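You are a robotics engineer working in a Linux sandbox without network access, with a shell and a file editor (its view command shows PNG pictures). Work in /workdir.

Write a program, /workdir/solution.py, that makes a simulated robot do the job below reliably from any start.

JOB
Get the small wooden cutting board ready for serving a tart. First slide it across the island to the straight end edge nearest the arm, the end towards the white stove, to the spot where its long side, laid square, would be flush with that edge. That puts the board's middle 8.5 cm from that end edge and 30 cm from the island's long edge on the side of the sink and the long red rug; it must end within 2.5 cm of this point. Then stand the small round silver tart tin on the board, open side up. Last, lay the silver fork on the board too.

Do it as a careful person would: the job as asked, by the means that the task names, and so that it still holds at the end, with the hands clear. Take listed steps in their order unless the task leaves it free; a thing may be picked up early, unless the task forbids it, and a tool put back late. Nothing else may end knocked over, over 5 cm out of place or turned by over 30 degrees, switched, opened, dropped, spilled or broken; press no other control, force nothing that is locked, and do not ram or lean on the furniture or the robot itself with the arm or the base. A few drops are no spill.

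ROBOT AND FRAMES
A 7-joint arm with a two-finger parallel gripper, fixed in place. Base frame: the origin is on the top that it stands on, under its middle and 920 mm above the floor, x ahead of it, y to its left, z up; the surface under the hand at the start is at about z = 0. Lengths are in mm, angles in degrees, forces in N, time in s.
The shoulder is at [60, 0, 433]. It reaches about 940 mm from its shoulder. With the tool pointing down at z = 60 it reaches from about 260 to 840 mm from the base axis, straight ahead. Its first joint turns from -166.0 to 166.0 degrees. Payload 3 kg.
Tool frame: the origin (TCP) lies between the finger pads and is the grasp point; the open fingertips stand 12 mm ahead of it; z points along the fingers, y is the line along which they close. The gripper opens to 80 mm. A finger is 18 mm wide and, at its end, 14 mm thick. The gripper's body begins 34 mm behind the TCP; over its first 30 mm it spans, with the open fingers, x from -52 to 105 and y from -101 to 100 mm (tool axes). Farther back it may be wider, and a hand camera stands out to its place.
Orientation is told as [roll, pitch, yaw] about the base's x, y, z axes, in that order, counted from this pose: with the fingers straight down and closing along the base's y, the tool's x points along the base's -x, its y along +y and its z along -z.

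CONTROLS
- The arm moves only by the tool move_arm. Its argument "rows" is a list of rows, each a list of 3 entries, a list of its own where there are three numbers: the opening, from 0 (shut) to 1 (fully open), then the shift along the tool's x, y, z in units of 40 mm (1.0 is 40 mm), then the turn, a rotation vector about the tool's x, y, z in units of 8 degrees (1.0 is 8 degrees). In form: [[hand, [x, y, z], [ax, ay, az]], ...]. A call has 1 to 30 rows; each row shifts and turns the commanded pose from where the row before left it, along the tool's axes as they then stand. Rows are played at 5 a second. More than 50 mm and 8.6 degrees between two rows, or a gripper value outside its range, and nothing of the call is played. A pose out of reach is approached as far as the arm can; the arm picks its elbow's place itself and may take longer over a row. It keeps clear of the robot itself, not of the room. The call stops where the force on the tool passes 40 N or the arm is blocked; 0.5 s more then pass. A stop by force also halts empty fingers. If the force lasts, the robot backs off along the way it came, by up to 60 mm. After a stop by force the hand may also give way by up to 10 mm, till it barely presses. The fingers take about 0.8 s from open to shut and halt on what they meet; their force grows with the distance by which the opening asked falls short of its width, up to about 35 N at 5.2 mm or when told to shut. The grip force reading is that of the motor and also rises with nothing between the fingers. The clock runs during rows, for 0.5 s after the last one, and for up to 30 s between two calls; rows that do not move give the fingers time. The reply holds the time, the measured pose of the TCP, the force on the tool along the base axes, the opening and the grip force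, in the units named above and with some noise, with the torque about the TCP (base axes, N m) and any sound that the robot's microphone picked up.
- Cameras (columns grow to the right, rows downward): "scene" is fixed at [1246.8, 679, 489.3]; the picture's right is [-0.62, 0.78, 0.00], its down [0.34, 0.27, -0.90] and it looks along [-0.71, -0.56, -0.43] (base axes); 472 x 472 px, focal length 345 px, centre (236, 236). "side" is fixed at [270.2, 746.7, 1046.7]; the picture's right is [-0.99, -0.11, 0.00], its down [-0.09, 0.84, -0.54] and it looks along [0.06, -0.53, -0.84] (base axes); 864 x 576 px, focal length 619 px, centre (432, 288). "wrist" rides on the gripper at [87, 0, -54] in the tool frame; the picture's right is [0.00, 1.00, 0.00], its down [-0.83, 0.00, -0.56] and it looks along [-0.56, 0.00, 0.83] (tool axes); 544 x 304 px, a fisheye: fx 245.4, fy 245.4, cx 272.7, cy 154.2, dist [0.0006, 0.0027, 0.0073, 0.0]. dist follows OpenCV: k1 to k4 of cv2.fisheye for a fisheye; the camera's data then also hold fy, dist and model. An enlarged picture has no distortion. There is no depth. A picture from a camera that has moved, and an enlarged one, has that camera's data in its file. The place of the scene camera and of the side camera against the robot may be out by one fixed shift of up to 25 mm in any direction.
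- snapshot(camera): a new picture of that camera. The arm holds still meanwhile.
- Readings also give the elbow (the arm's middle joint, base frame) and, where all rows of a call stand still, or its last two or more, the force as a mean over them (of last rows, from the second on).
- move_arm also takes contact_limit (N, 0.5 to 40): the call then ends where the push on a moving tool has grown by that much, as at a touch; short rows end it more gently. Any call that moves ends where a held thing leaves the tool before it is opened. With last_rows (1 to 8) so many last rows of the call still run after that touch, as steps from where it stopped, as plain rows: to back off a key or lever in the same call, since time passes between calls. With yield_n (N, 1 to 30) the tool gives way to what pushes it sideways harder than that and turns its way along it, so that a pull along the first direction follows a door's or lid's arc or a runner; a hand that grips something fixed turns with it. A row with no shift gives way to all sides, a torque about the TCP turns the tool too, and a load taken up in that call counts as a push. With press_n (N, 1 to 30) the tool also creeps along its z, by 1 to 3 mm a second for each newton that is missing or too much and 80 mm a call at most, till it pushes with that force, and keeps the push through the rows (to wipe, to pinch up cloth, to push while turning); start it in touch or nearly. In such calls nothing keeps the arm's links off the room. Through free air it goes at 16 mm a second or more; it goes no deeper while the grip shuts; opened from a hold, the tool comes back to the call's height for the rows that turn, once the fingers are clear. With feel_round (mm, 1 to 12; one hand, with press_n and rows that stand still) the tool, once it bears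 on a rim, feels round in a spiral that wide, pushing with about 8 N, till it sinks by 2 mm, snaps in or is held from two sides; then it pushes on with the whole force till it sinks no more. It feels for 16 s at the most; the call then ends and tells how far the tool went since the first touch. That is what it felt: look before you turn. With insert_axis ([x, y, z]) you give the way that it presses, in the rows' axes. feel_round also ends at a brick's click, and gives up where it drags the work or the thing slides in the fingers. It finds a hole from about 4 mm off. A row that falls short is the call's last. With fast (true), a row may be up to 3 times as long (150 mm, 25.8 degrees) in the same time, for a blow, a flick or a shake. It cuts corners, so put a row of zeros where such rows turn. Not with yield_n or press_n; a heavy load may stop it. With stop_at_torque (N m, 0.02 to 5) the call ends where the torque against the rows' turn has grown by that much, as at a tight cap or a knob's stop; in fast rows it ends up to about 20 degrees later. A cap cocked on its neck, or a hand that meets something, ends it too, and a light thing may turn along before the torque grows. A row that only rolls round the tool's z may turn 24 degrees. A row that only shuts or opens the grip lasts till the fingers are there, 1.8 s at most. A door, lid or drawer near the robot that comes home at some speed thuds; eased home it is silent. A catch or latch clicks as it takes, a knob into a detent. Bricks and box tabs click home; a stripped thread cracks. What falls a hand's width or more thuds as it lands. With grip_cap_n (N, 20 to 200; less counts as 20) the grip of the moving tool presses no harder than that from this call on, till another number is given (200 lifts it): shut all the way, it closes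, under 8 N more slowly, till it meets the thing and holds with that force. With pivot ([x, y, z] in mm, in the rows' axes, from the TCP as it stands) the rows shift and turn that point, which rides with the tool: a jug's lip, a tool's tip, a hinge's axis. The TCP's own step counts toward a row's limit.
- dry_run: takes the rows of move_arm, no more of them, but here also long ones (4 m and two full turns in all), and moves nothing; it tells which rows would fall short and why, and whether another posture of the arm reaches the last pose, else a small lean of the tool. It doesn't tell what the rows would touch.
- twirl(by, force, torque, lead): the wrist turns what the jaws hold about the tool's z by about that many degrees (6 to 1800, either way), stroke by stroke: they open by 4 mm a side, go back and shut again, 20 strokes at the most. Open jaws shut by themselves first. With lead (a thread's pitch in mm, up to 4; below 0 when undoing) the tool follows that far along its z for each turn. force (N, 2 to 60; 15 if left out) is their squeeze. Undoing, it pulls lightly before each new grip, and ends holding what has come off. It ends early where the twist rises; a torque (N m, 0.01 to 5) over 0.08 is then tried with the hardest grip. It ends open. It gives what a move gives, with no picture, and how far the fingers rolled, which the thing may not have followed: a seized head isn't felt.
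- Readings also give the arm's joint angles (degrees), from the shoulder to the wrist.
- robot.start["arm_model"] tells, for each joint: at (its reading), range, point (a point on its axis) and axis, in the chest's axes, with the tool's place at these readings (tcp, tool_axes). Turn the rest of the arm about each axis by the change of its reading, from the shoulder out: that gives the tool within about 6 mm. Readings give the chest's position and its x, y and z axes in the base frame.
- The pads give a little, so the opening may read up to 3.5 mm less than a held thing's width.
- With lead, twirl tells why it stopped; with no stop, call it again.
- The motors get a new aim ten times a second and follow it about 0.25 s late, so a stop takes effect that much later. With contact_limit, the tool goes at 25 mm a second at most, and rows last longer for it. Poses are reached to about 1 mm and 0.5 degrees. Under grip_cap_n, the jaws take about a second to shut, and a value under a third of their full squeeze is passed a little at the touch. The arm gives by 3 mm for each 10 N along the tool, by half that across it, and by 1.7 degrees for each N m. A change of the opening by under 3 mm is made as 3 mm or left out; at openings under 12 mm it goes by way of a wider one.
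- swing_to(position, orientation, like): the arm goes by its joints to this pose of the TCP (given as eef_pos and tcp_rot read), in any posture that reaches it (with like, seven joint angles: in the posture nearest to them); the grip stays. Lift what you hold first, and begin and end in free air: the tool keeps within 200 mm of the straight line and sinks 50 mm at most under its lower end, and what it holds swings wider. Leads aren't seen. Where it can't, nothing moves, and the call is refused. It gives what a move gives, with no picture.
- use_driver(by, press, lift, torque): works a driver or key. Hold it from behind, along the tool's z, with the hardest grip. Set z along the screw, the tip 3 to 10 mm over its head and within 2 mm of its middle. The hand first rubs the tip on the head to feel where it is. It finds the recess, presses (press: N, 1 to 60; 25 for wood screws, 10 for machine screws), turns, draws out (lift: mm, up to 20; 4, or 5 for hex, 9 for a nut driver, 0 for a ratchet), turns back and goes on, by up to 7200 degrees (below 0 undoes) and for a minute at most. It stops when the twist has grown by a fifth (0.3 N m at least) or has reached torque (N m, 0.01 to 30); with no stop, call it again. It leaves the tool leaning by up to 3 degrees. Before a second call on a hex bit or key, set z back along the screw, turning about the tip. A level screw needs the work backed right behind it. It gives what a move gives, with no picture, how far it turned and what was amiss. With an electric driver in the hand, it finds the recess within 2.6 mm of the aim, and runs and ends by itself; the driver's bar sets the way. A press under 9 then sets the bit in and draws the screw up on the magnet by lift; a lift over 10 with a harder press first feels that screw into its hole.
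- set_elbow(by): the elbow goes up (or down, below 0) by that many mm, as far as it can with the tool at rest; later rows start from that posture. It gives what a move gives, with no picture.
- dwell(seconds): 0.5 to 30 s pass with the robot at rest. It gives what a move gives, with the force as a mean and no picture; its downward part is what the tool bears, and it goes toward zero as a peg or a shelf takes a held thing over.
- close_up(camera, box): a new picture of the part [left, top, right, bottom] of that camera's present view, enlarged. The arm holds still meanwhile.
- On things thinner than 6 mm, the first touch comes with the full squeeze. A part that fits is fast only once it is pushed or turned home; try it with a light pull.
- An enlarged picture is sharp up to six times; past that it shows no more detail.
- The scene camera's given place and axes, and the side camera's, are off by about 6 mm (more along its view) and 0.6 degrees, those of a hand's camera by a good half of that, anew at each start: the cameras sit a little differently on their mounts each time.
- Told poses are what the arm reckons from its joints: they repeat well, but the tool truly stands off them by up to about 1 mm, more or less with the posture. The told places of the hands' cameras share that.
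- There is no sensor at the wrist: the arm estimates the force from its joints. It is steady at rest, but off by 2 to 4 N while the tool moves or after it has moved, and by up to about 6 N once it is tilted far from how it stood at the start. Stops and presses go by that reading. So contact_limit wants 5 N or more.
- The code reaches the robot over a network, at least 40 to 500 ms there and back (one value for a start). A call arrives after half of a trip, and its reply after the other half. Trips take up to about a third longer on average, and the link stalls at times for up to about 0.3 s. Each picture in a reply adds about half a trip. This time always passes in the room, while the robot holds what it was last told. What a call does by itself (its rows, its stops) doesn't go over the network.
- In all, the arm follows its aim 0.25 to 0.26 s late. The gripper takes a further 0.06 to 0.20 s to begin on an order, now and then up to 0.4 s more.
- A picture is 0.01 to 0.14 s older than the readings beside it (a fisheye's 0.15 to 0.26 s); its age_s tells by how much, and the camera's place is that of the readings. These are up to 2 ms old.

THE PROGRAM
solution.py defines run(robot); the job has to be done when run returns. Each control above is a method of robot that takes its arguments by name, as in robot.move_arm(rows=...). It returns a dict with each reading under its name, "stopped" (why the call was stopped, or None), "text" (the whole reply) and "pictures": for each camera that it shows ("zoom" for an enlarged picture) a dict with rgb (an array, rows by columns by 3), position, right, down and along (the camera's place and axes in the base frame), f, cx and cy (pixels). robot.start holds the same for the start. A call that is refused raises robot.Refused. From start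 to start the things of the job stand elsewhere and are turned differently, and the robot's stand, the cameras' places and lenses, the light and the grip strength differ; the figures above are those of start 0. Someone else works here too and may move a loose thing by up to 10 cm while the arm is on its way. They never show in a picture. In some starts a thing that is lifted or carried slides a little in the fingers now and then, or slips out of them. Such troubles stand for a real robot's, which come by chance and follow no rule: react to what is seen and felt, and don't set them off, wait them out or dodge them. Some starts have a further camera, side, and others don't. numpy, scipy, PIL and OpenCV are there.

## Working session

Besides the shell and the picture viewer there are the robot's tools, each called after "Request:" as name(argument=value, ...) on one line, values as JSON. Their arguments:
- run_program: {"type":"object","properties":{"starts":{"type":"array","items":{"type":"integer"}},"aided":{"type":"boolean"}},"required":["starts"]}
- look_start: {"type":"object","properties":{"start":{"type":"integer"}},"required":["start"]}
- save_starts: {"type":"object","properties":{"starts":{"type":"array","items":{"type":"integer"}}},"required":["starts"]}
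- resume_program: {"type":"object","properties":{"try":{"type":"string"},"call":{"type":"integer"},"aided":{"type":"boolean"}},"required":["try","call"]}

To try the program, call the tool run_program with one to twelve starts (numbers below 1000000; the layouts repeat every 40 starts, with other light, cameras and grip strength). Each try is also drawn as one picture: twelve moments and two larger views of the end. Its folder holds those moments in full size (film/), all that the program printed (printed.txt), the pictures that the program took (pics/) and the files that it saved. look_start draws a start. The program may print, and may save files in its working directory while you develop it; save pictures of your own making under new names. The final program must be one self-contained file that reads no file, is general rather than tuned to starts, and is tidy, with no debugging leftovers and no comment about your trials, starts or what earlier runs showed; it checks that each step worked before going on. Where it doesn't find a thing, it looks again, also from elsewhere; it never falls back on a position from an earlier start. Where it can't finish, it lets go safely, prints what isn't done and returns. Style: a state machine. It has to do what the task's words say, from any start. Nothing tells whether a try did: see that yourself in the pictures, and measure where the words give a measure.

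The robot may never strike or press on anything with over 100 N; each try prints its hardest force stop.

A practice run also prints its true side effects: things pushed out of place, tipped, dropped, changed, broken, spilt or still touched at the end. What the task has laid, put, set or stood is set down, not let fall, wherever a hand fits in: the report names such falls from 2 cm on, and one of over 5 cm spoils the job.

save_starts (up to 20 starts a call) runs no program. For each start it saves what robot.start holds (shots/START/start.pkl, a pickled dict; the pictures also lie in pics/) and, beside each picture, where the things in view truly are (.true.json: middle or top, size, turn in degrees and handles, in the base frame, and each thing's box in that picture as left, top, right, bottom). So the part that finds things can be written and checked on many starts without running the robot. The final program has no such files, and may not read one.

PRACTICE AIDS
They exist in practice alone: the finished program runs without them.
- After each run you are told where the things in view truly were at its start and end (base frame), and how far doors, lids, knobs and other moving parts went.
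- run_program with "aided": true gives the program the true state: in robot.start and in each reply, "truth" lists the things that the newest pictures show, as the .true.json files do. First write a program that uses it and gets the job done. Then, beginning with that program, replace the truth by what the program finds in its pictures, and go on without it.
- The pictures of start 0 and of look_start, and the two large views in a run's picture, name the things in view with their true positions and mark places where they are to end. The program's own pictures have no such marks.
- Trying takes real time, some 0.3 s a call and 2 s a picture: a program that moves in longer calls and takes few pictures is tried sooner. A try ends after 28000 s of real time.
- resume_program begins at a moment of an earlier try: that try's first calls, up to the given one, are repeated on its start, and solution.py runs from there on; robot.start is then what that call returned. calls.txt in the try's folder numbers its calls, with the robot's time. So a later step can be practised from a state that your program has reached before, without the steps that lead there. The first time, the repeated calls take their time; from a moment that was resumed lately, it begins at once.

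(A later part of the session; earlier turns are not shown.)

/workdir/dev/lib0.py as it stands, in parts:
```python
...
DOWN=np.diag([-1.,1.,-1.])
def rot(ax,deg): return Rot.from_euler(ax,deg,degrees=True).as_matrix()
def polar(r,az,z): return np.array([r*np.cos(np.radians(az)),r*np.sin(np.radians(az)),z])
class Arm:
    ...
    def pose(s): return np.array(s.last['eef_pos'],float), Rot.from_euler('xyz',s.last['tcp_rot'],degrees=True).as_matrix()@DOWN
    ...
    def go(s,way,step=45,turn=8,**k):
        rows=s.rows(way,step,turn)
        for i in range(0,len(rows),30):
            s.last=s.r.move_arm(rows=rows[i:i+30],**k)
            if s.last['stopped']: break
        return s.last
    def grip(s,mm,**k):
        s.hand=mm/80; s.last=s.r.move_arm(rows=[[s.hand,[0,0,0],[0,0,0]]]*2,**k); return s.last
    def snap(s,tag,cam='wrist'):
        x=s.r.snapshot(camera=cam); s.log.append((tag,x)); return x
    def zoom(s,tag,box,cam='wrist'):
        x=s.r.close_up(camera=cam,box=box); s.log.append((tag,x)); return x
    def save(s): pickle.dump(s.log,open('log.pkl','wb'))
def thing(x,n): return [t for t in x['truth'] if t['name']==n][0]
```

View /workdir/dev/o.png

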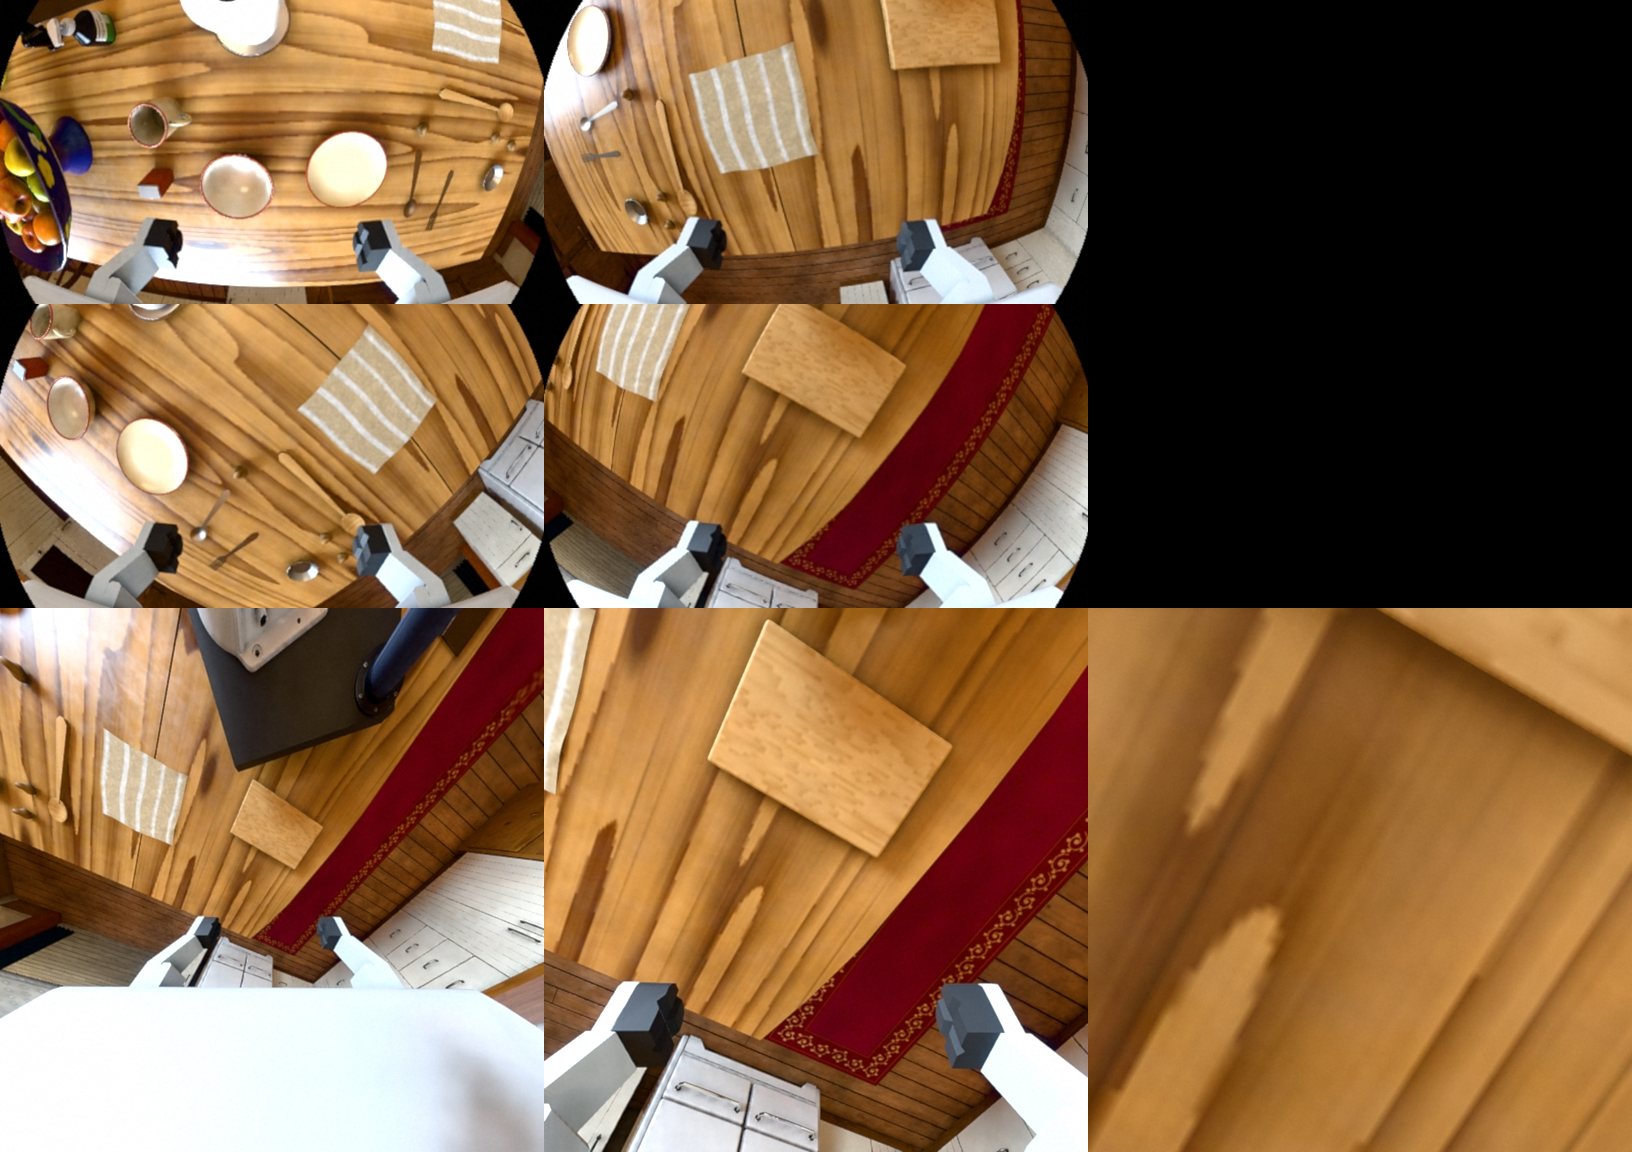

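```bash
cd /workdir; cat >> dev/lib0.py <<'E'
def brief(tag,x): print(tag,x.get('t'),x.get('eef_pos'),x.get('tcp_rot'),'F',x.get('wrist_force'),'gap',x.get('finger_gap'),x.get('gripper_force'),'q',x.get('joint angles'),x['stopped'])
def goal_of(x):
    I=thing(x,'island end'); a=np.radians(I['yaw']); u=np.array([np.cos(a),np.sin(a),0]); v=np.array([-np.sin(a),np.cos(a),0])
    return np.array(I['top'])-280.7*u+393.9*v,I['yaw']
def box_at(x,P,half):
    c=x['pictures']['wrist']; d=np.array(P)-c['position']; X,Y,Z=d@c['right'],d@c['down'],d@c['along']
    th=np.arctan2(np.hypot(X,Y),Z); k=c['f']*th/np.hypot(X,Y); u,v=c['cx']+k*X,c['cy']+k*Y; h=c['f']*half/np.linalg.norm(d)
    return [int(max(0,u-h)),int(max(0,v-h)),int(min(544,u+h)),int(min(304,v+h))]
E
cat dev/lib0.py > solution.py; cat >> solution.py <<'E'
def run(robot):
    a=Arm(robot); a.log.append(('start',robot.start)); S=robot.start
    goal,yaw=goal_of(S); b=np.array(thing(S,'bread board')['centre']); tin=np.array(thing(S,'tart tin')['centre']); fork=np.array(thing(S,'silver fork')['centre'])
    p,R=a.pose(); a.go([([p[0],p[1],330],R)])
    az=np.degrees(np.arctan2(tin[1],tin[0])); r=np.hypot(*tin[:2])
    for rr,z,t in ((r-130,150,0),(r-130,60,-15)):
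        x=a.go([(polar(rr,az,z),rot('z',az)@rot('y',t)@DOWN)]); brief('tin',x)
        x=a.snap('tin'); a.zoom('tin',box_at(x,tin,60))
    az=np.degrees(np.arctan2(fork[1],fork[0])); r=np.hypot(*fork[:2])
    x=a.go([(polar(r-60,az,180),rot('z',az)@DOWN)]); brief('fork',x)
    x=a.snap('fork'); a.zoom('fork',box_at(x,fork,120))
    R=rot('z',yaw+90)@DOWN
    brief('over',a.go([([450,150,250],R),([b[0],b[1],200],R),([b[0],b[1],50],R)]))
    brief('dwell',robot.dwell(seconds=0.5))
    brief('down',a.go([([b[0],b[1],25],R)],step=3,contact_limit=6)); print(a.last['text'])
    a.last=robot.move_arm(rows=[[1,[0,0,0],[0,0,0]]]*8,press_n=12); brief('press',a.last); print(a.last['text'])
    p,_=a.pose()
    for k in (0.25,0.5,1):
        q=p+(goal-b)*k; q[2]=a.pose()[0][2]
        brief('drag',a.go([(q,R)],step=15,press_n=12)); print(thing(a.snap('drag'),'bread board'))
    p,_=a.pose(); brief('up',a.go([(p+[0,0,100],R)])); print(thing(a.snap('drag'),'bread board'),goal)
    a.save()
E
```

```text
(no output)
```

Request:
run_program(starts=[0], aided=true)

```text
start 0: the program ran to its end; ended at 30 s after 22 calls; force stops 0; side effects: none; picture: runs/004_start0/film.png
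truly, at the start (base frame, mm): bread board middle [85.0, 374.0, 11.0], turned -45.0 degrees; island end top [389.0, 92.0, 0.0], turned -45.0 degrees; tart tin middle [897.0, 5.0, 12.0], turned 81.0 degrees; silver fork middle [823.0, -174.0, 5.0], turned -50.0 degrees; walnut middle [591.0, -119.0, 13.0], turned -58.0 degrees; cake plate middle [539.0, -313.0, 17.0], turned -45.0 degrees; cake plate middle [539.0, -312.0, 10.0], turned -45.0 degrees; silver soup spoon middle [707.0, -212.0, 4.0], turned -40.0 degrees; wooden spoon middle [672.0, 64.0, 4.0], turned 40.0 degrees; knob middle [184.0, -240.0, 275.0], turned -45.0 degrees; kitchen roll middle [184.0, -240.0, 125.0], turned -45.0 degrees; soup bowl middle [391.0, -489.0, 31.0], turned -48.0 degrees; walnut middle [789.0, 65.0, 13.0], turned -52.0 degrees; kitchen roll stand middle [184.0, -240.0, 138.0], turned -45.0 degrees; dish cloth middle [469.0, 170.0, 1.0], its own corners [[304.0, 161.0, 1.0], [472.0, 8.0, 1.0], [627.0, 177.0, 1.0], [459.0, 330.0, 1.0]], 100% lying open
truly, at the end (base frame, mm): bread board middle [453.0, 563.0, 11.0], turned -44.0 degrees; island end top [389.0, 92.0, 0.0], turned -45.0 degrees; tart tin middle [897.0, 5.0, 12.0], turned 81.0 degrees; silver fork middle [823.0, -174.0, 5.0], turned -50.0 degrees; dish cloth middle [469.0, 170.0, 1.0], its own corners [[304.0, 161.0, 1.0], [472.0, 8.0, 1.0], [627.0, 177.0, 1.0], [459.0, 330.0, 1.0]], 100% lying open
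truly, parts that move: second island drawer slides from 0 (shut) to 390 (open) mm: 0 at the start, 0 to 0 on the way, 0 at the end
, 34.3] [0.0, -0.1, 44.7] F [0.4, 0.8, 1.8] gap 80.1 0.1 q [69.3, 39.4, 3.1, 140.2, -81.3, 2.0, 108.2] stopped in row 7: the force on the tool changed by as much as was asked; the commanded pose now lies on the row's line, as far along as the tool got
t: 17.2
eef_pos: [85.2, 374.1, 34.3]
tcp_rot: [0.0, -0.1, 44.7]
wrist_force: [0.4, 0.8, 1.8]
torque: [-0.17, 0.19, 0.07]
finger_gap: 80.1
gripper_force: 0.1
joint angles: [69.3, 39.4, 3.1, 140.2, -81.3, 2.0, 108.2]
elbow: [148.9, 249.2, 624.9]
joints allow a turn about the tool's z of: [140.0, -310.0]
chest position: [0.1, 0.1, 433.1]
chest axes: [[1.0, 0.0, 0.0], [0.0, 1.0, 0.0], [0.0, 0.0, 1.0]]
stopped in row 7: the force on the tool changed by as much as was asked; the commanded pose now lies on the row's line, as far along as the tool got
press 19.5 [85.2, 374.3, 34.2] [0.0, -0.1, 45.2] F [0.2, 0.3, 10.9] gap 79.9 0.0 q [69.3, 39.5, 3.1, 140.2, -81.2, 2.1, 107.7] None
t: 19.5
eef_pos: [85.2, 374.3, 34.2]
tcp_rot: [0.0, -0.1, 45.2]
wrist_force: [0.2, 0.3, 10.9]
mean force: [0.33, 0.33, 11.14]
torque: [-0.23, 0.09, 0.07]
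finger_gap: 79.9
gripper_force: 0.0
joint angles: [69.3, 39.5, 3.1, 140.2, -81.2, 2.1, 107.7]
elbow: [148.9, 249.2, 624.9]
joints allow a turn about the tool's z of: [140.0, -320.0]
chest position: [0.1, 0.1, 433.1]
chest axes: [[1.0, 0.0, 0.0], [0.0, 1.0, 0.0001], [0.0, -0.0001, 1.0]]
drag 21.8 [180.9, 423.5, 34.3] [0.0, 0.0, 45.2] F [-4.3, -2.6, 11.3] gap 80.1 0.1 q [49.4, 42.4, 13.8, 133.6, -62.9, 10.4, 77.0] None
{'name': 'bread board', 'centre': [177.0, 422.0, 11.0], 'size': [260.0, 170.0, 22.0], 'yaw': -44.0, 'tilt': 0, 'foot_top_z': [0.0, 22.0]}
drag 24.3 [278.8, 472.0, 34.4] [0.0, 0.0, 44.8] F [-4.5, -1.9, 12.7] gap 80.1 0.1 q [37.5, 48.4, 20.9, 121.0, -52.0, 19.8, 57.2] None
{'name': 'bread board', 'centre': [269.0, 468.0, 11.0], 'size': [260.0, 170.0, 22.0], 'yaw': -44.0, 'tilt': 0, 'foot_top_z': [0.0, 22.0]}
drag 28.3 [469.0, 569.3, 34.3] [0.0, -0.1, 44.8] F [-6.3, -1.6, 15.1] gap 79.7 0.0 q [33.0, 68.2, 26.5, 78.6, -38.1, 42.2, 28.8] None
{'name': 'bread board', 'centre': [454.0, 563.0, 11.0], 'size': [260.0, 170.0, 22.0], 'yaw': -44.0, 'tilt': 0, 'foot_top_z': [0.0, 22.0]}
up 30.0 [469.3, 567.8, 128.5] [0.1, 0.2, 45.3] F [-1.8, 0.4, 1.0] gap 80.1 0.1 q [29.7, 56.4, 30.0, 86.2, -34.6, 47.1, 27.4] None
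{'name': 'bread board', 'centre': [453.0, 563.0, 11.0], 'size': [260.0, 170.0, 22.0], 'yaw': -44.0, 'tilt': 0, 'foot_top_z': [0.0, 22.0]} [469.04448763 569.01423459   0.        ]
```

```bash
cd /workdir; cat > dev/mont.py <<'E'
import sys,pickle,cv2,numpy as np
def mont(ims,n,out='/workdir/dev/o.png',h=None):
    H=max(i.shape[0] for i in ims);W=max(i.shape[1] for i in ims)
    ims=[np.pad(i if i.ndim==3 else np.dstack([i]*3),((0,H-i.shape[0]),(0,W-i.shape[1]),(0,0))) for i in ims]
    ims+=[np.zeros_like(ims[0])]*(-len(ims)%n)
    m=np.vstack([np.hstack(ims[i:i+n]) for i in range(0,len(ims),n)])
    if h: m=cv2.resize(m,None,fx=h,fy=h,interpolation=cv2.INTER_AREA)
    cv2.imwrite(out,m)
if __name__=='__main__':
    L=pickle.load(open(sys.argv[1]+'/log.pkl','rb')); ims=[]
    for t,x in L:
        if t in sys.argv[2].split(','):
            for k,c in x['pictures'].items(): ims.append(c['rgb'][:,:,::-1])
    mont(ims,int(sys.argv[3]),h=float(sys.argv[4]) if len(sys.argv)>4 else None)
E
python3 dev/mont.py runs/004_start0 tin,fork 3; head -4 runs/004_start0/printed.txt
```

```text
tin 3.5 [767.9, 4.0, 150.1] [-0.1, 0.2, 0.0] F [-2.0, 0.1, 0.6] gap 80.1 0.0 q [-2.2, 49.6, 3.0, 86.3, -3.4, 44.4, 2.2] None
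tin 5.5 [767.2, 4.4, 59.9] [0.1, -15.0, 0.4] F [-1.8, 0.7, 0.4] gap 80.1 0.1 q [-1.6, 57.5, 1.8, 93.6, -4.5, 13.9, 2.9] None
fork 7.8 [763.9, -162.8, 180.6] [0.1, -0.1, -11.7] F [-1.4, -0.6, 0.8] gap 80.1 0.1 q [-13.5, 48.6, 0.7, 82.9, -0.6, 48.4, -1.0] None
over 14.0 [86.1, 374.6, 47.4] [0.1, -0.1, 44.8] F [-1.5, -1.7, 1.9] gap 80.1 0.0 q [66.8, 36.9, 5.4, 142.4, -77.4, 3.3, 103.7] None
```

View /workdir/dev/o.png

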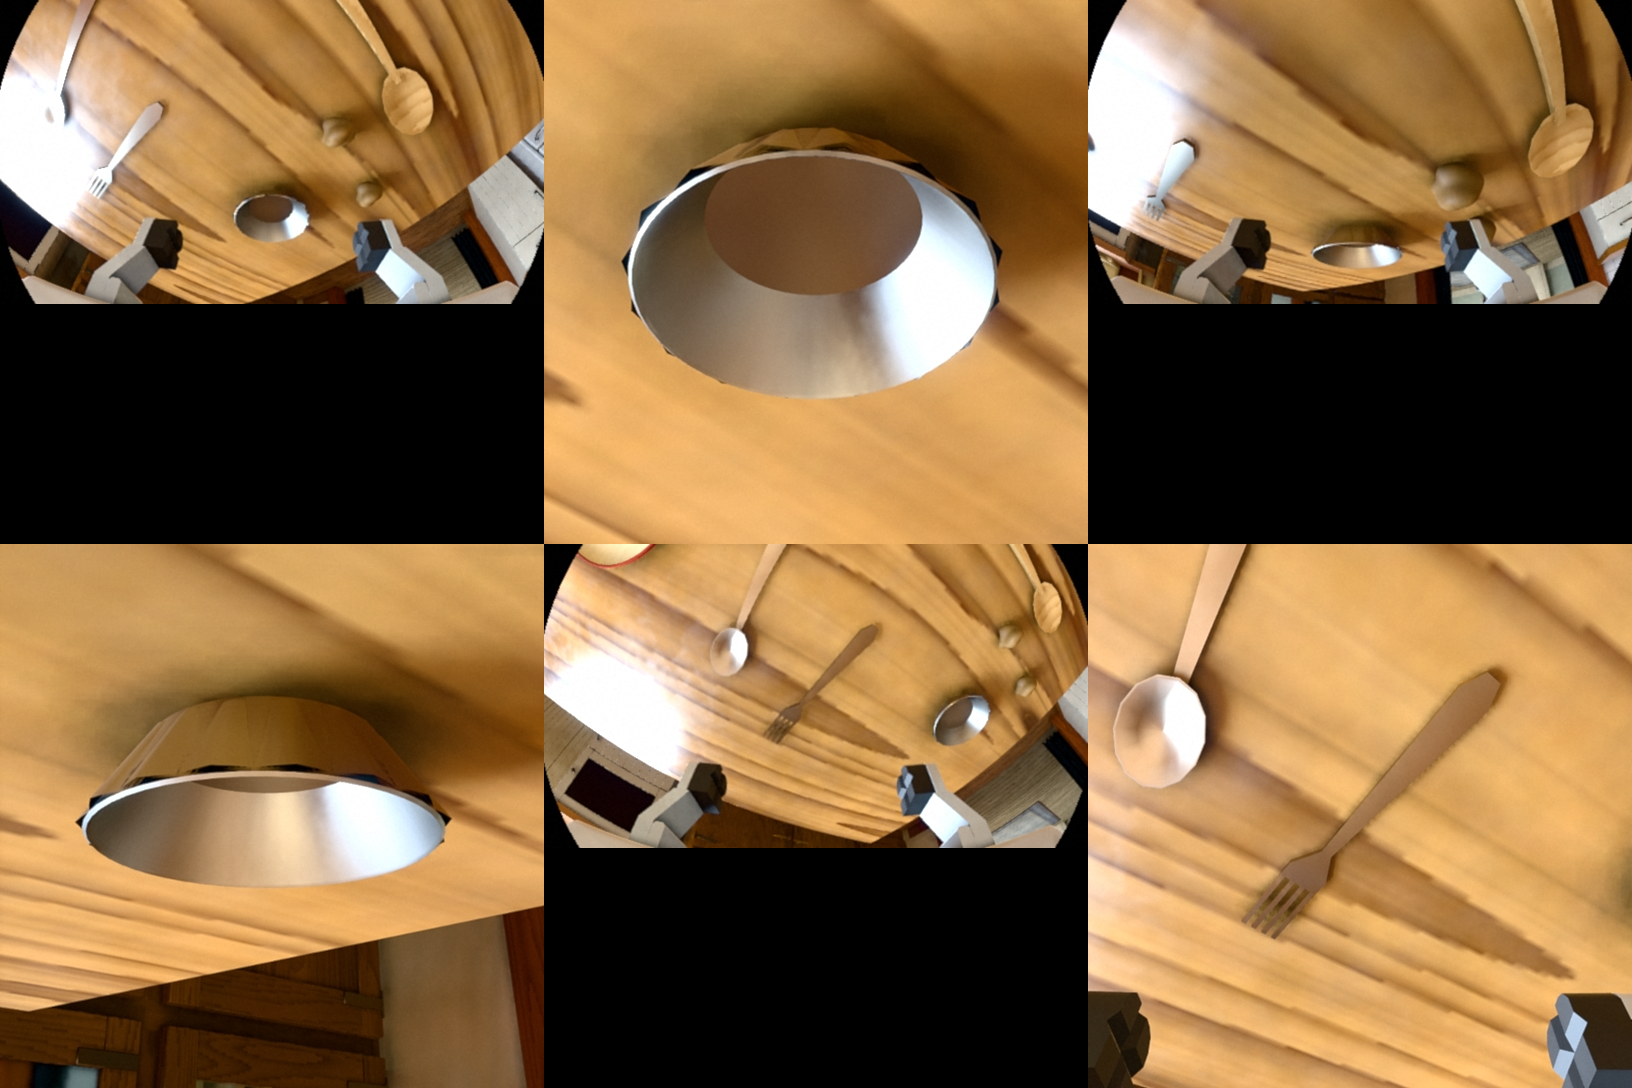

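```bash
cd /workdir; cat dev/lib0.py > solution.py; cat >> solution.py <<'E'
def run(robot):
    a=Arm(robot); S=robot.start; c=S['pictures']['scene']
    P=np.array([520,250,430.]); d=P-c['position']; az=np.degrees(np.arctan2(-d[1],-d[0]))
    p,R=a.pose(); a.go([([p[0],p[1],400],R)])
    for g in (80,20):
      for yaw in (az,az+90):
        a.hand=g/80
        x=a.go([(P,rot('z',yaw)@DOWN)]); a.grip(g); robot.dwell(seconds=1)
        d=P+[0,0,60]-c['position']; u=c['cx']+c['f']*(d@c['right'])/(d@c['along']); v=c['cy']+c['f']*(d@c['down'])/(d@c['along'])
        x=a.zoom('hand',[int(u-62),int(v-62),int(u+62),int(v+62)],'scene'); x['pose']=a.pose()
    a.save()
E
```

```text
(no output)
```

Request:
run_program(starts=[0])

```text
start 0: the program ran to its end; ended at 27 s after 17 calls; force stops 0; side effects: none; picture: runs/005_start0/film.png
truly, at the start (base frame, mm): bread board middle [85.0, 374.0, 11.0], turned -45.0 degrees; island end top [389.0, 92.0, 0.0], turned -45.0 degrees; tart tin middle [897.0, 5.0, 12.0], turned 81.0 degrees; silver fork middle [823.0, -174.0, 5.0], turned -50.0 degrees; walnut middle [591.0, -119.0, 13.0], turned -58.0 degrees; cake plate middle [539.0, -313.0, 17.0], turned -45.0 degrees; cake plate middle [539.0, -312.0, 10.0], turned -45.0 degrees; silver soup spoon middle [707.0, -212.0, 4.0], turned -40.0 degrees; wooden spoon middle [672.0, 64.0, 4.0], turned 40.0 degrees; knob middle [184.0, -240.0, 275.0], turned -45.0 degrees; kitchen roll middle [184.0, -240.0, 125.0], turned -45.0 degrees; soup bowl middle [391.0, -489.0, 31.0], turned -48.0 degrees; walnut middle [789.0, 65.0, 13.0], turned -52.0 degrees; kitchen roll stand middle [184.0, -240.0, 138.0], turned -45.0 degrees; dish cloth middle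 [469.0, 170.0, 1.0], its own corners [[304.0, 161.0, 1.0], [472.0, 8.0, 1.0], [627.0, 177.0, 1.0], [459.0, 330.0, 1.0]], 100% lying open
truly, at the end (base frame, mm): bread board middle [85.0, 374.0, 11.0], turned -45.0 degrees; island end top [389.0, 92.0, 0.0], turned -45.0 degrees; tart tin middle [897.0, 5.0, 12.0], turned 81.0 degrees; silver fork middle [823.0, -174.0, 5.0], turned -50.0 degrees; dish cloth middle [469.0, 170.0, 1.0], its own corners [[304.0, 161.0, 1.0], [472.0, 8.0, 1.0], [627.0, 177.0, 1.0], [459.0, 330.0, 1.0]], 100% lying open
```

```bash
cd /workdir; python3 - <<'E'
import pickle,cv2,numpy as np,sys,glob
sys.path.insert(0,'dev'); from mont import mont
L=pickle.load(open(sorted(glob.glob('runs/*'))[-1]+'/log.pkl','rb')); ims=[]
for i,(t,x) in enumerate(L):
    c=x['pictures']['zoom']; p,R=x['pose']; ax=R[:,1] if i%2==0 else R[:,0]
    A,B=np.meshgrid(np.arange(-150,150,.4),np.arange(-190,40,.4))
    P=p+A[...,None]*ax+B[...,None]*R[:,2]; d=P-c['position']; z=d@c['along']
    im=cv2.remap(c['rgb'][:,:,::-1],(c['cx']+c['f']*(d@c['right'])/z).astype('f4'),(c['cy']+c['f']*(d@c['down'])/z).astype('f4'),1)
    for k in range(-140,150,20):
        for j in range(-180,40,20): cv2.circle(im,(int((k+150)/.4),int((j+190)/.4)),4 if k==0 and j==0 else 1,(0,255,0),-1)
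    ims.append(im)
mont(ims,2)
E
```

```text
(no output)
```

View /workdir/dev/o.png

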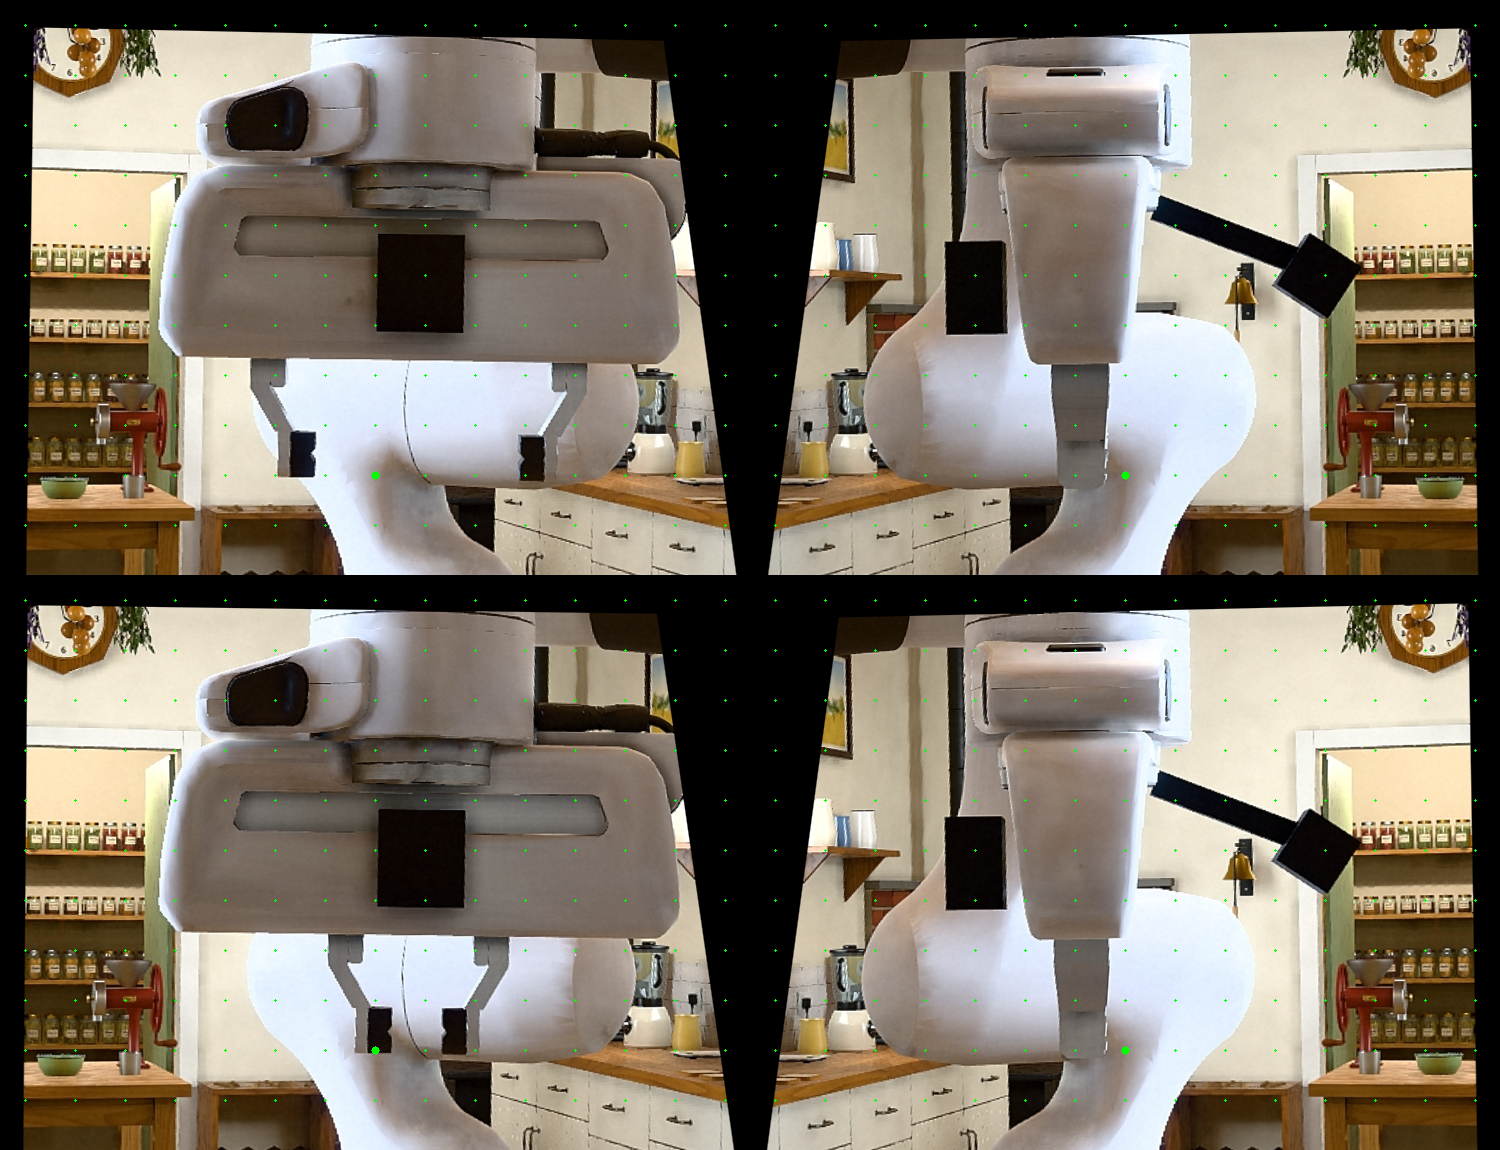

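```bash
cd /workdir; cat >> dev/lib0.py <<'E'
def pinch_R(eaz,roll,pitch,side):
    e=polar(1,eaz,0); Z=np.array([0,0,1.]); r=np.radians(roll)
    z=-e*np.sin(r)-Z*np.cos(r); y=side*(e*np.cos(r)-Z*np.sin(r))
    return np.column_stack([np.cross(y,z),y,z])@rot('y',pitch)
def tt(x,n):
    t=[t for t in x['truth'] if t['name']==n]
    return t and (t[0]['centre'],t[0]['yaw'],t[0]['tilt'],t[0]['foot_top_z'])
E
cat dev/lib0.py > solution.py; cat >> solution.py <<'E'
def run(robot):
    a=Arm(robot); a.log.append(('start',robot.start)); S=robot.start
    tin=np.array(thing(S,'tart tin')['centre']); fk=thing(S,'silver fork')
    p,R=a.pose(); a.go([([p[0],p[1],330],R),([600,0,250],R)])
    for roll in (22,12,0):
        az=np.degrees(np.arctan2(tin[1],tin[0]-60))+180+25
        R=pinch_R(az,roll,0,1); a.hand=24/80
        z=1.5+12*np.cos(np.radians(roll))+26*np.sin(np.radians(roll))+(4 if roll<5 else 0)
        P=np.array([tin[0],tin[1],0])+polar(27.3+(z-5)*.6+3*np.sin(np.radians(roll)),az,z)
        brief('pre',a.go([(P-R[:,2]*60+[0,0,40],R),(P-R[:,2]*35,R)])); a.snap('t')
        brief('in',a.go([(P,R)],step=10,contact_limit=8)); print(tt(a.snap('t'),'tart tin'))
        brief('grip',a.grip(0)); print(tt(a.snap('t'),'tart tin'))
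        brief('lift',a.go([(P+[0,0,60],R)],step=15)); print(tt(a.snap('t'),'tart tin'))
        brief('shake',a.go([(P+[-100,0,60],R),(P+[0,0,60],R)],step=30)); print(tt(a.snap('t'),'tart tin'))
        brief('down',a.go([(P,R)],step=5,contact_limit=5)); print(tt(a.snap('t'),'tart tin'))
        brief('open',a.grip(24)); x=a.snap('t'); print(tt(x,'tart tin')); tin=np.array(thing(x,'tart tin')['centre'])
        p,R=a.pose(); a.go([(p-R[:,2]*60,R)])
    c=np.array(fk['centre']); d=polar(1,fk['yaw'],0); R=rot('z',fk['yaw'])@DOWN
    a.hand=.4
    P=c-d*15; P[2]=12
    brief('pre',a.go([(P+[0,0,150],R)])); x=a.snap('f'); a.zoom('fz',box_at(x,c,110))
    brief('pre',a.go([(P+[0,0,15],R)]))
    brief('in',a.go([(P-[0,0,4],R)],step=2,contact_limit=5)); print(tt(a.snap('f'),'silver fork'))
    p,_=a.pose()
    brief('grip',a.grip(0)); print(tt(a.snap('f'),'silver fork'))
    brief('lift',a.go([(P+[0,0,60],R)],step=15)); print(tt(a.snap('f'),'silver fork'))
    brief('shake',a.go([(P+[-100,0,60],R),(P+[0,0,60],R)],step=30)); print(tt(a.snap('f'),'silver fork'))
    brief('down',a.go([(P-[0,0,4],R)],step=5,contact_limit=5)); print(tt(a.snap('f'),'silver fork'))
    brief('open',a.grip(24)); print(tt(a.snap('f'),'silver fork'))
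    a.go([(P+[0,0,60],R)],step=15)
    a.save()
E
```

```text
(no output)
```

Request:
run_program(starts=[1], aided=true)

```text
start 1: the program ran to its end; ended at 90 s after 63 calls; force stops 0; side effects: none; picture: runs/006_start1/film.png
truly, at the start (base frame, mm): bread board middle [110.0, 575.0, 11.0], turned -45.0 degrees; island end top [283.0, 127.0, 0.0], turned -45.0 degrees; tart tin middle [774.0, -77.0, 12.0], turned 76.0 degrees; silver fork middle [636.0, -127.0, 5.0], turned -49.0 degrees; dish cloth middle [363.0, 205.0, 1.0], its own corners [[198.0, 196.0, 1.0], [365.0, 43.0, 1.0], [521.0, 212.0, 1.0], [353.0, 365.0, 1.0]], 100% lying open; wooden spoon middle [566.0, 99.0, 4.0], turned 40.0 degrees
truly, at the end (base frame, mm): bread board middle [110.0, 575.0, 11.0], turned -45.0 degrees; island end top [283.0, 127.0, 0.0], turned -45.0 degrees; tart tin middle [756.0, -80.0, 12.0], turned 86.0 degrees; silver fork middle [637.0, -128.0, 5.0], turned -50.0 degrees; silver soup spoon middle [601.0, -177.0, 4.0], turned -40.0 degrees; walnut middle [485.0, -84.0, 13.0], turned -58.0 degrees; walnut middle [683.0, 101.0, 13.0], turned -52.0 degrees; wooden spoon middle [566.0, 99.0, 4.0], turned 40.0 degrees; cake plate middle [433.0, -278.0, 17.0], turned -45.0 degrees; cake plate middle [433.0, -277.0, 10.0], turned -45.0 degrees; walnut middle [761.0, 150.0, 13.0], turned -46.0 degrees; dish cloth middle [363.0, 205.0, 1.0], its own corners [[198.0, 196.0, 1.0], [365.0, 43.0, 1.0], [521.0, 212.0, 1.0], [353.0, 365.0, 1.0]], 100% lying open
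0 [730.3, -88.4, 70.3] [1.7, -0.1, 108.7] F [1.1, 1.2, 0.3] gap 2.3 41.4 q [-11.3, 55.1, 4.3, 90.0, -7.0, 36.7, -111.8] None
([756.0, -80.0, 47.0], 89.0, 31, [9.0, 85.0])
shake 56.9 [732.5, -88.1, 77.7] [0.1, -0.2, 108.8] F [0.4, -0.3, 1.3] gap 2.3 41.9 q [-12.7, 54.0, 5.7, 91.3, -7.9, 35.2, -111.7] None
([758.0, -80.0, 55.0], 89.0, 29, [18.0, 91.0])
down 60.1 [732.7, -88.1, 45.9] [-0.3, -0.1, 108.9] F [1.3, -1.5, 0.2] gap 2.3 42.0 q [-12.6, 58.3, 5.6, 88.9, -8.4, 33.0, -111.6] stopped in row 9: the force on the tool changed by as much as was asked; the commanded pose now lies on the row's line, as far along as the tool got
([759.0, -80.0, 24.0], 89.0, 29, [-13.0, 60.0])
open 62.2 [732.6, -88.1, 45.9] [-0.2, -0.1, 108.8] F [1.2, -1.7, 0.0] gap 24.2 0.1 q [-12.6, 58.3, 5.6, 88.9, -8.4, 33.1, -111.5] None
([756.0, -80.0, 12.0], 86.0, 0, [0.0, 24.0])
pre 69.0 [626.3, -116.2, 161.7] [0.1, 0.0, -49.0] F [2.8, -0.8, 2.0] gap 32.3 0.1 q [14.6, 33.7, -25.1, 119.5, 26.4, 32.1, 19.5] None
pre 71.5 [625.7, -116.2, 27.3] [-0.1, 0.0, -48.9] F [3.9, -1.9, 1.6] gap 32.3 0.1 q [6.6, 51.8, -15.1, 110.9, 33.5, 21.6, 14.5] None
in 74.4 [625.8, -115.6, 12.3] [-0.1, 0.0, -48.8] F [1.2, -0.9, 0.6] gap 32.2 0.1 q [5.9, 54.0, -14.2, 109.5, 33.8, 20.7, 14.2] stopped in row 10: the force on the tool changed by as much as was asked; the commanded pose now lies on the row's line, as far along as the tool got
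([636.0, -127.0, 5.0], -49.0, 0, [0.0, 9.0])
grip 76.5 [626.0, -115.5, 12.3] [-0.1, -0.1, -48.8] F [1.8, -0.7, 0.0] gap 10.1 42.1 q [5.9, 54.0, -14.2, 109.5, 33.8, 20.7, 14.2] None
([636.0, -127.0, 5.0], -49.0, 0, [0.0, 9.0])
lift 78.7 [626.2, -115.4, 71.6] [-0.1, 0.0, -48.8] F [1.7, 0.9, -0.5] gap 10.1 42.0 q [8.9, 45.5, -17.9, 114.5, 31.3, 24.7, 16.1] None
([637.0, -127.0, 64.0], -49.0, 0, [60.0, 69.0])
shake 81.7 [626.2, -115.9, 71.8] [-0.2, 0.0, -49.3] F [0.8, -0.1, 0.6] gap 10.2 41.9 q [8.5, 45.5, -17.6, 114.5, 30.7, 24.7, 17.0] None
([636.0, -128.0, 64.0], -50.0, 0, [59.0, 69.0])
down 85.9 [626.6, -115.7, 12.3] [0.3, 0.2, -49.3] F [0.2, -1.0, 0.2] gap 10.2 42.1 q [4.8, 53.8, -13.2, 109.4, 32.9, 20.5, 15.0] stopped in row 13: the force on the tool changed by as much as was asked; the commanded pose now lies on the row's line, as far along as the tool got
([637.0, -128.0, 5.0], -50.0, 0, [0.0, 9.0])
open 87.9 [626.7, -115.7, 12.4] [0.3, 0.2, -49.3] F [0.6, -1.4, -0.3] gap 24.2 0.1 q [4.8, 53.8, -13.2, 109.4, 32.9, 20.5, 14.9] None
([637.0, -128.0, 5.0], -50.0, 0, [0.0, 9.0])
```

```bash
cd /workdir; d=$(ls -d runs/* | tail -1); cut -c1-210 $d/printed.txt; python3 dev/mont.py $d t,f 7 0.5
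```

```text
pre 7.7 [725.6, -93.7, 56.1] [-22.0, 0.2, 108.9] F [2.2, -1.2, 0.6] gap 23.9 0.0 q [-24.5, 56.2, 15.5, 104.3, -2.3, 2.4, -124.4] None
in 10.6 [736.5, -89.5, 21.9] [-22.0, 0.2, 108.8] F [0.6, -0.3, 2.3] gap 23.9 0.1 q [-22.7, 62.2, 14.6, 98.3, -2.9, 2.2, -123.8] None
([774.0, -77.0, 12.0], 76.0, 0, [0.0, 24.0])
grip 12.7 [738.7, -90.3, 26.5] [-23.1, 0.2, 108.7] F [-0.5, -1.1, 8.7] gap 2.6 41.9 q [-23.7, 62.1, 15.6, 98.6, -3.0, 1.3, -124.3] None
([772.0, -75.0, 14.0], 85.0, 4, [-2.0, 30.0])
lift 14.9 [736.6, -88.4, 77.7] [-21.1, -0.5, 109.1] F [2.2, -1.6, 0.6] gap 2.2 41.9 q [-24.2, 54.0, 16.0, 103.4, -3.2, 6.6, -122.5] None
([769.0, -73.0, 61.0], 86.0, 10, [40.0, 83.0])
shake 17.9 [737.2, -89.6, 82.3] [-21.9, 0.2, 108.7] F [0.6, 1.3, 0.4] gap 2.2 41.8 q [-23.3, 53.2, 15.2, 104.2, -0.9, 5.3, -123.7] None
([769.0, -74.0, 66.0], 85.0, 9, [45.0, 87.0])
down 21.6 [737.3, -90.3, 31.9] [-21.9, 0.2, 108.7] F [1.9, 0.0, 1.4] gap 2.2 42.4 q [-22.7, 60.7, 14.6, 99.2, -2.4, 2.8, -123.9] stopped in row 12: the force on the tool changed by as much as was asked; the com
([770.0, -75.0, 16.0], 85.0, 9, [-5.0, 37.0])
open 23.8 [737.2, -90.2, 31.9] [-21.9, 0.2, 108.7] F [1.8, 0.1, 1.5] gap 24.2 0.1 q [-22.7, 60.7, 14.6, 99.2, -2.4, 2.8, -123.8] None
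([769.0, -76.0, 12.0], 86.0, 0, [0.0, 24.0])
pre 27.3 [728.6, -90.4, 53.3] [-12.2, 0.0, 109.0] F [1.3, 0.3, 1.1] gap 24.2 0.0 q [-17.8, 55.5, 9.5, 98.9, -5.1, 15.6, -117.2] None
in 30.1 [734.3, -88.2, 18.9] [-12.3, 0.0, 108.9] F [0.8, 0.0, 0.9] gap 24.2 0.2 q [-16.9, 61.1, 9.0, 94.1, -5.6, 14.7, -116.9] None
([769.0, -76.0, 12.0], 86.0, 0, [0.0, 24.0])
grip 32.2 [737.0, -88.0, 26.3] [-13.5, -0.2, 109.1] F [-1.0, 0.4, 10.4] gap 4.2 42.0 q [-17.9, 60.5, 10.0, 94.7, -5.5, 13.9, -117.7] None
([769.0, -76.0, 15.0], 87.0, 7, [-3.0, 33.0])
lift 34.4 [733.6, -87.0, 70.8] [-10.4, 0.2, 108.6] F [0.7, -0.8, 0.9] gap 2.0 42.0 q [-15.5, 53.3, 7.9, 98.3, -3.8, 19.5, -116.5] None
([763.0, -77.0, 53.0], 87.0, 20, [23.0, 83.0])
shake 37.4 [734.9, -88.1, 78.7] [-11.9, -0.1, 109.0] F [0.5, 0.5, 1.4] gap 2.0 42.4 q [-17.0, 52.5, 9.2, 99.4, -3.5, 18.4, -117.7] None
([764.0, -77.0, 61.0], 87.0, 18, [33.0, 90.0])
down 41.0 [735.0, -88.4, 37.4] [-11.9, -0.1, 108.9] F [2.0, -1.1, -0.8] gap 2.0 42.0 q [-16.7, 58.4, 8.8, 95.7, -4.3, 16.2, -117.6] stopped in row 11: the force on the tool changed by as much as was asked; the 
([765.0, -77.0, 20.0], 87.0, 18, [-8.0, 49.0])
open 43.1 [735.0, -88.5, 37.5] [-11.9, -0.1, 108.9] F [1.9, -1.2, -0.6] gap 24.0 0.1 q [-16.7, 58.4, 8.8, 95.7, -4.3, 16.2, -117.6] None
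([765.0, -77.0, 12.0], 86.0, 0, [0.0, 24.0])
pre 46.7 [732.4, -88.6, 52.6] [0.0, 0.0, 108.6] F [2.5, 0.8, -0.2] gap 24.0 0.2 q [-12.1, 57.3, 5.0, 89.4, -7.7, 33.6, -111.6] None
in 49.5 [731.3, -88.0, 17.8] [-0.1, 0.0, 108.6] F [1.5, 0.5, 0.7] gap 24.0 0.0 q [-11.9, 62.2, 4.8, 86.4, -8.1, 31.7, -111.4] None
([765.0, -77.0, 12.0], 86.0, 0, [0.0, 24.0])
grip 51.7 [734.3, -87.9, 24.7] [-1.6, 0.2, 108.7] F [0.6, -0.1, 12.4] gap 8.3 41.8 q [-12.4, 61.2, 5.2, 87.6, -8.0, 30.0, -111.8] None
([766.0, -78.0, 15.0], 86.0, 6, [-3.0, 32.0])
lift 54.0 [730.3, -88.4, 70.3] [1.7, -0.1, 108.7] F [1.1, 1.2, 0.3] gap 2.3 41.4 q [-11.3, 55.1, 4.3, 90.0, -7.0, 36.7, -111.8] None
([756.0, -80.0, 47.0], 89.0, 31, [9.0, 85.0])
shake 56.9 [732.5, -88.1, 77.7] [0.1, -0.2, 108.8] F [0.4, -0.3, 1.3] gap 2.3 41.9 q [-12.7, 54.0, 5.7, 91.3, -7.9, 35.2, -111.7] None
([758.0, -80.0, 55.0], 89.0, 29, [18.0, 91.0])
down 60.1 [732.7, -88.1, 45.9] [-0.3, -0.1, 108.9] F [1.3, -1.5, 0.2] gap 2.3 42.0 q [-12.6, 58.3, 5.6, 88.9, -8.4, 33.0, -111.6] stopped in row 9: the force on the tool changed by as much as was asked; the com
([759.0, -80.0, 24.0], 89.0, 29, [-13.0, 60.0])
open 62.2 [732.6, -88.1, 45.9] [-0.2, -0.1, 108.8] F [1.2, -1.7, 0.0] gap 24.2 0.1 q [-12.6, 58.3, 5.6, 88.9, -8.4, 33.1, -111.5] None
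([756.0, -80.0, 12.0], 86.0, 0, [0.0, 24.0])
pre 69.0 [626.3, -116.2, 161.7] [0.1, 0.0, -49.0] F [2.8, -0.8, 2.0] gap 32.3 0.1 q [14.6, 33.7, -25.1, 119.5, 26.4, 32.1, 19.5] None
pre 71.5 [625.7, -116.2, 27.3] [-0.1, 0.0, -48.9] F [3.9, -1.9, 1.6] gap 32.3 0.1 q [6.6, 51.8, -15.1, 110.9, 33.5, 21.6, 14.5] None
in 74.4 [625.8, -115.6, 12.3] [-0.1, 0.0, -48.8] F [1.2, -0.9, 0.6] gap 32.2 0.1 q [5.9, 54.0, -14.2, 109.5, 33.8, 20.7, 14.2] stopped in row 10: the force on the tool changed by as much as was asked; the comma
([636.0, -127.0, 5.0], -49.0, 0, [0.0, 9.0])
grip 76.5 [626.0, -115.5, 12.3] [-0.1, -0.1, -48.8] F [1.8, -0.7, 0.0] gap 10.1 42.1 q [5.9, 54.0, -14.2, 109.5, 33.8, 20.7, 14.2] None
([636.0, -127.0, 5.0], -49.0, 0, [0.0, 9.0])
lift 78.7 [626.2, -115.4, 71.6] [-0.1, 0.0, -48.8] F [1.7, 0.9, -0.5] gap 10.1 42.0 q [8.9, 45.5, -17.9, 114.5, 31.3, 24.7, 16.1] None
([637.0, -127.0, 64.0], -49.0, 0, [60.0, 69.0])
shake 81.7 [626.2, -115.9, 71.8] [-0.2, 0.0, -49.3] F [0.8, -0.1, 0.6] gap 10.2 41.9 q [8.5, 45.5, -17.6, 114.5, 30.7, 24.7, 17.0] None
([636.0, -128.0, 64.0], -50.0, 0, [59.0, 69.0])
down 85.9 [626.6, -115.7, 12.3] [0.3, 0.2, -49.3] F [0.2, -1.0, 0.2] gap 10.2 42.1 q [4.8, 53.8, -13.2, 109.4, 32.9, 20.5, 15.0] stopped in row 13: the force on the tool changed by as much as was asked; the com
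([637.0, -128.0, 5.0], -50.0, 0, [0.0, 9.0])
open 87.9 [626.7, -115.7, 12.4] [0.3, 0.2, -49.3] F [0.6, -1.4, -0.3] gap 24.2 0.1 q [4.8, 53.8, -13.2, 109.4, 32.9, 20.5, 14.9] None
([637.0, -128.0, 5.0], -50.0, 0, [0.0, 9.0])
```

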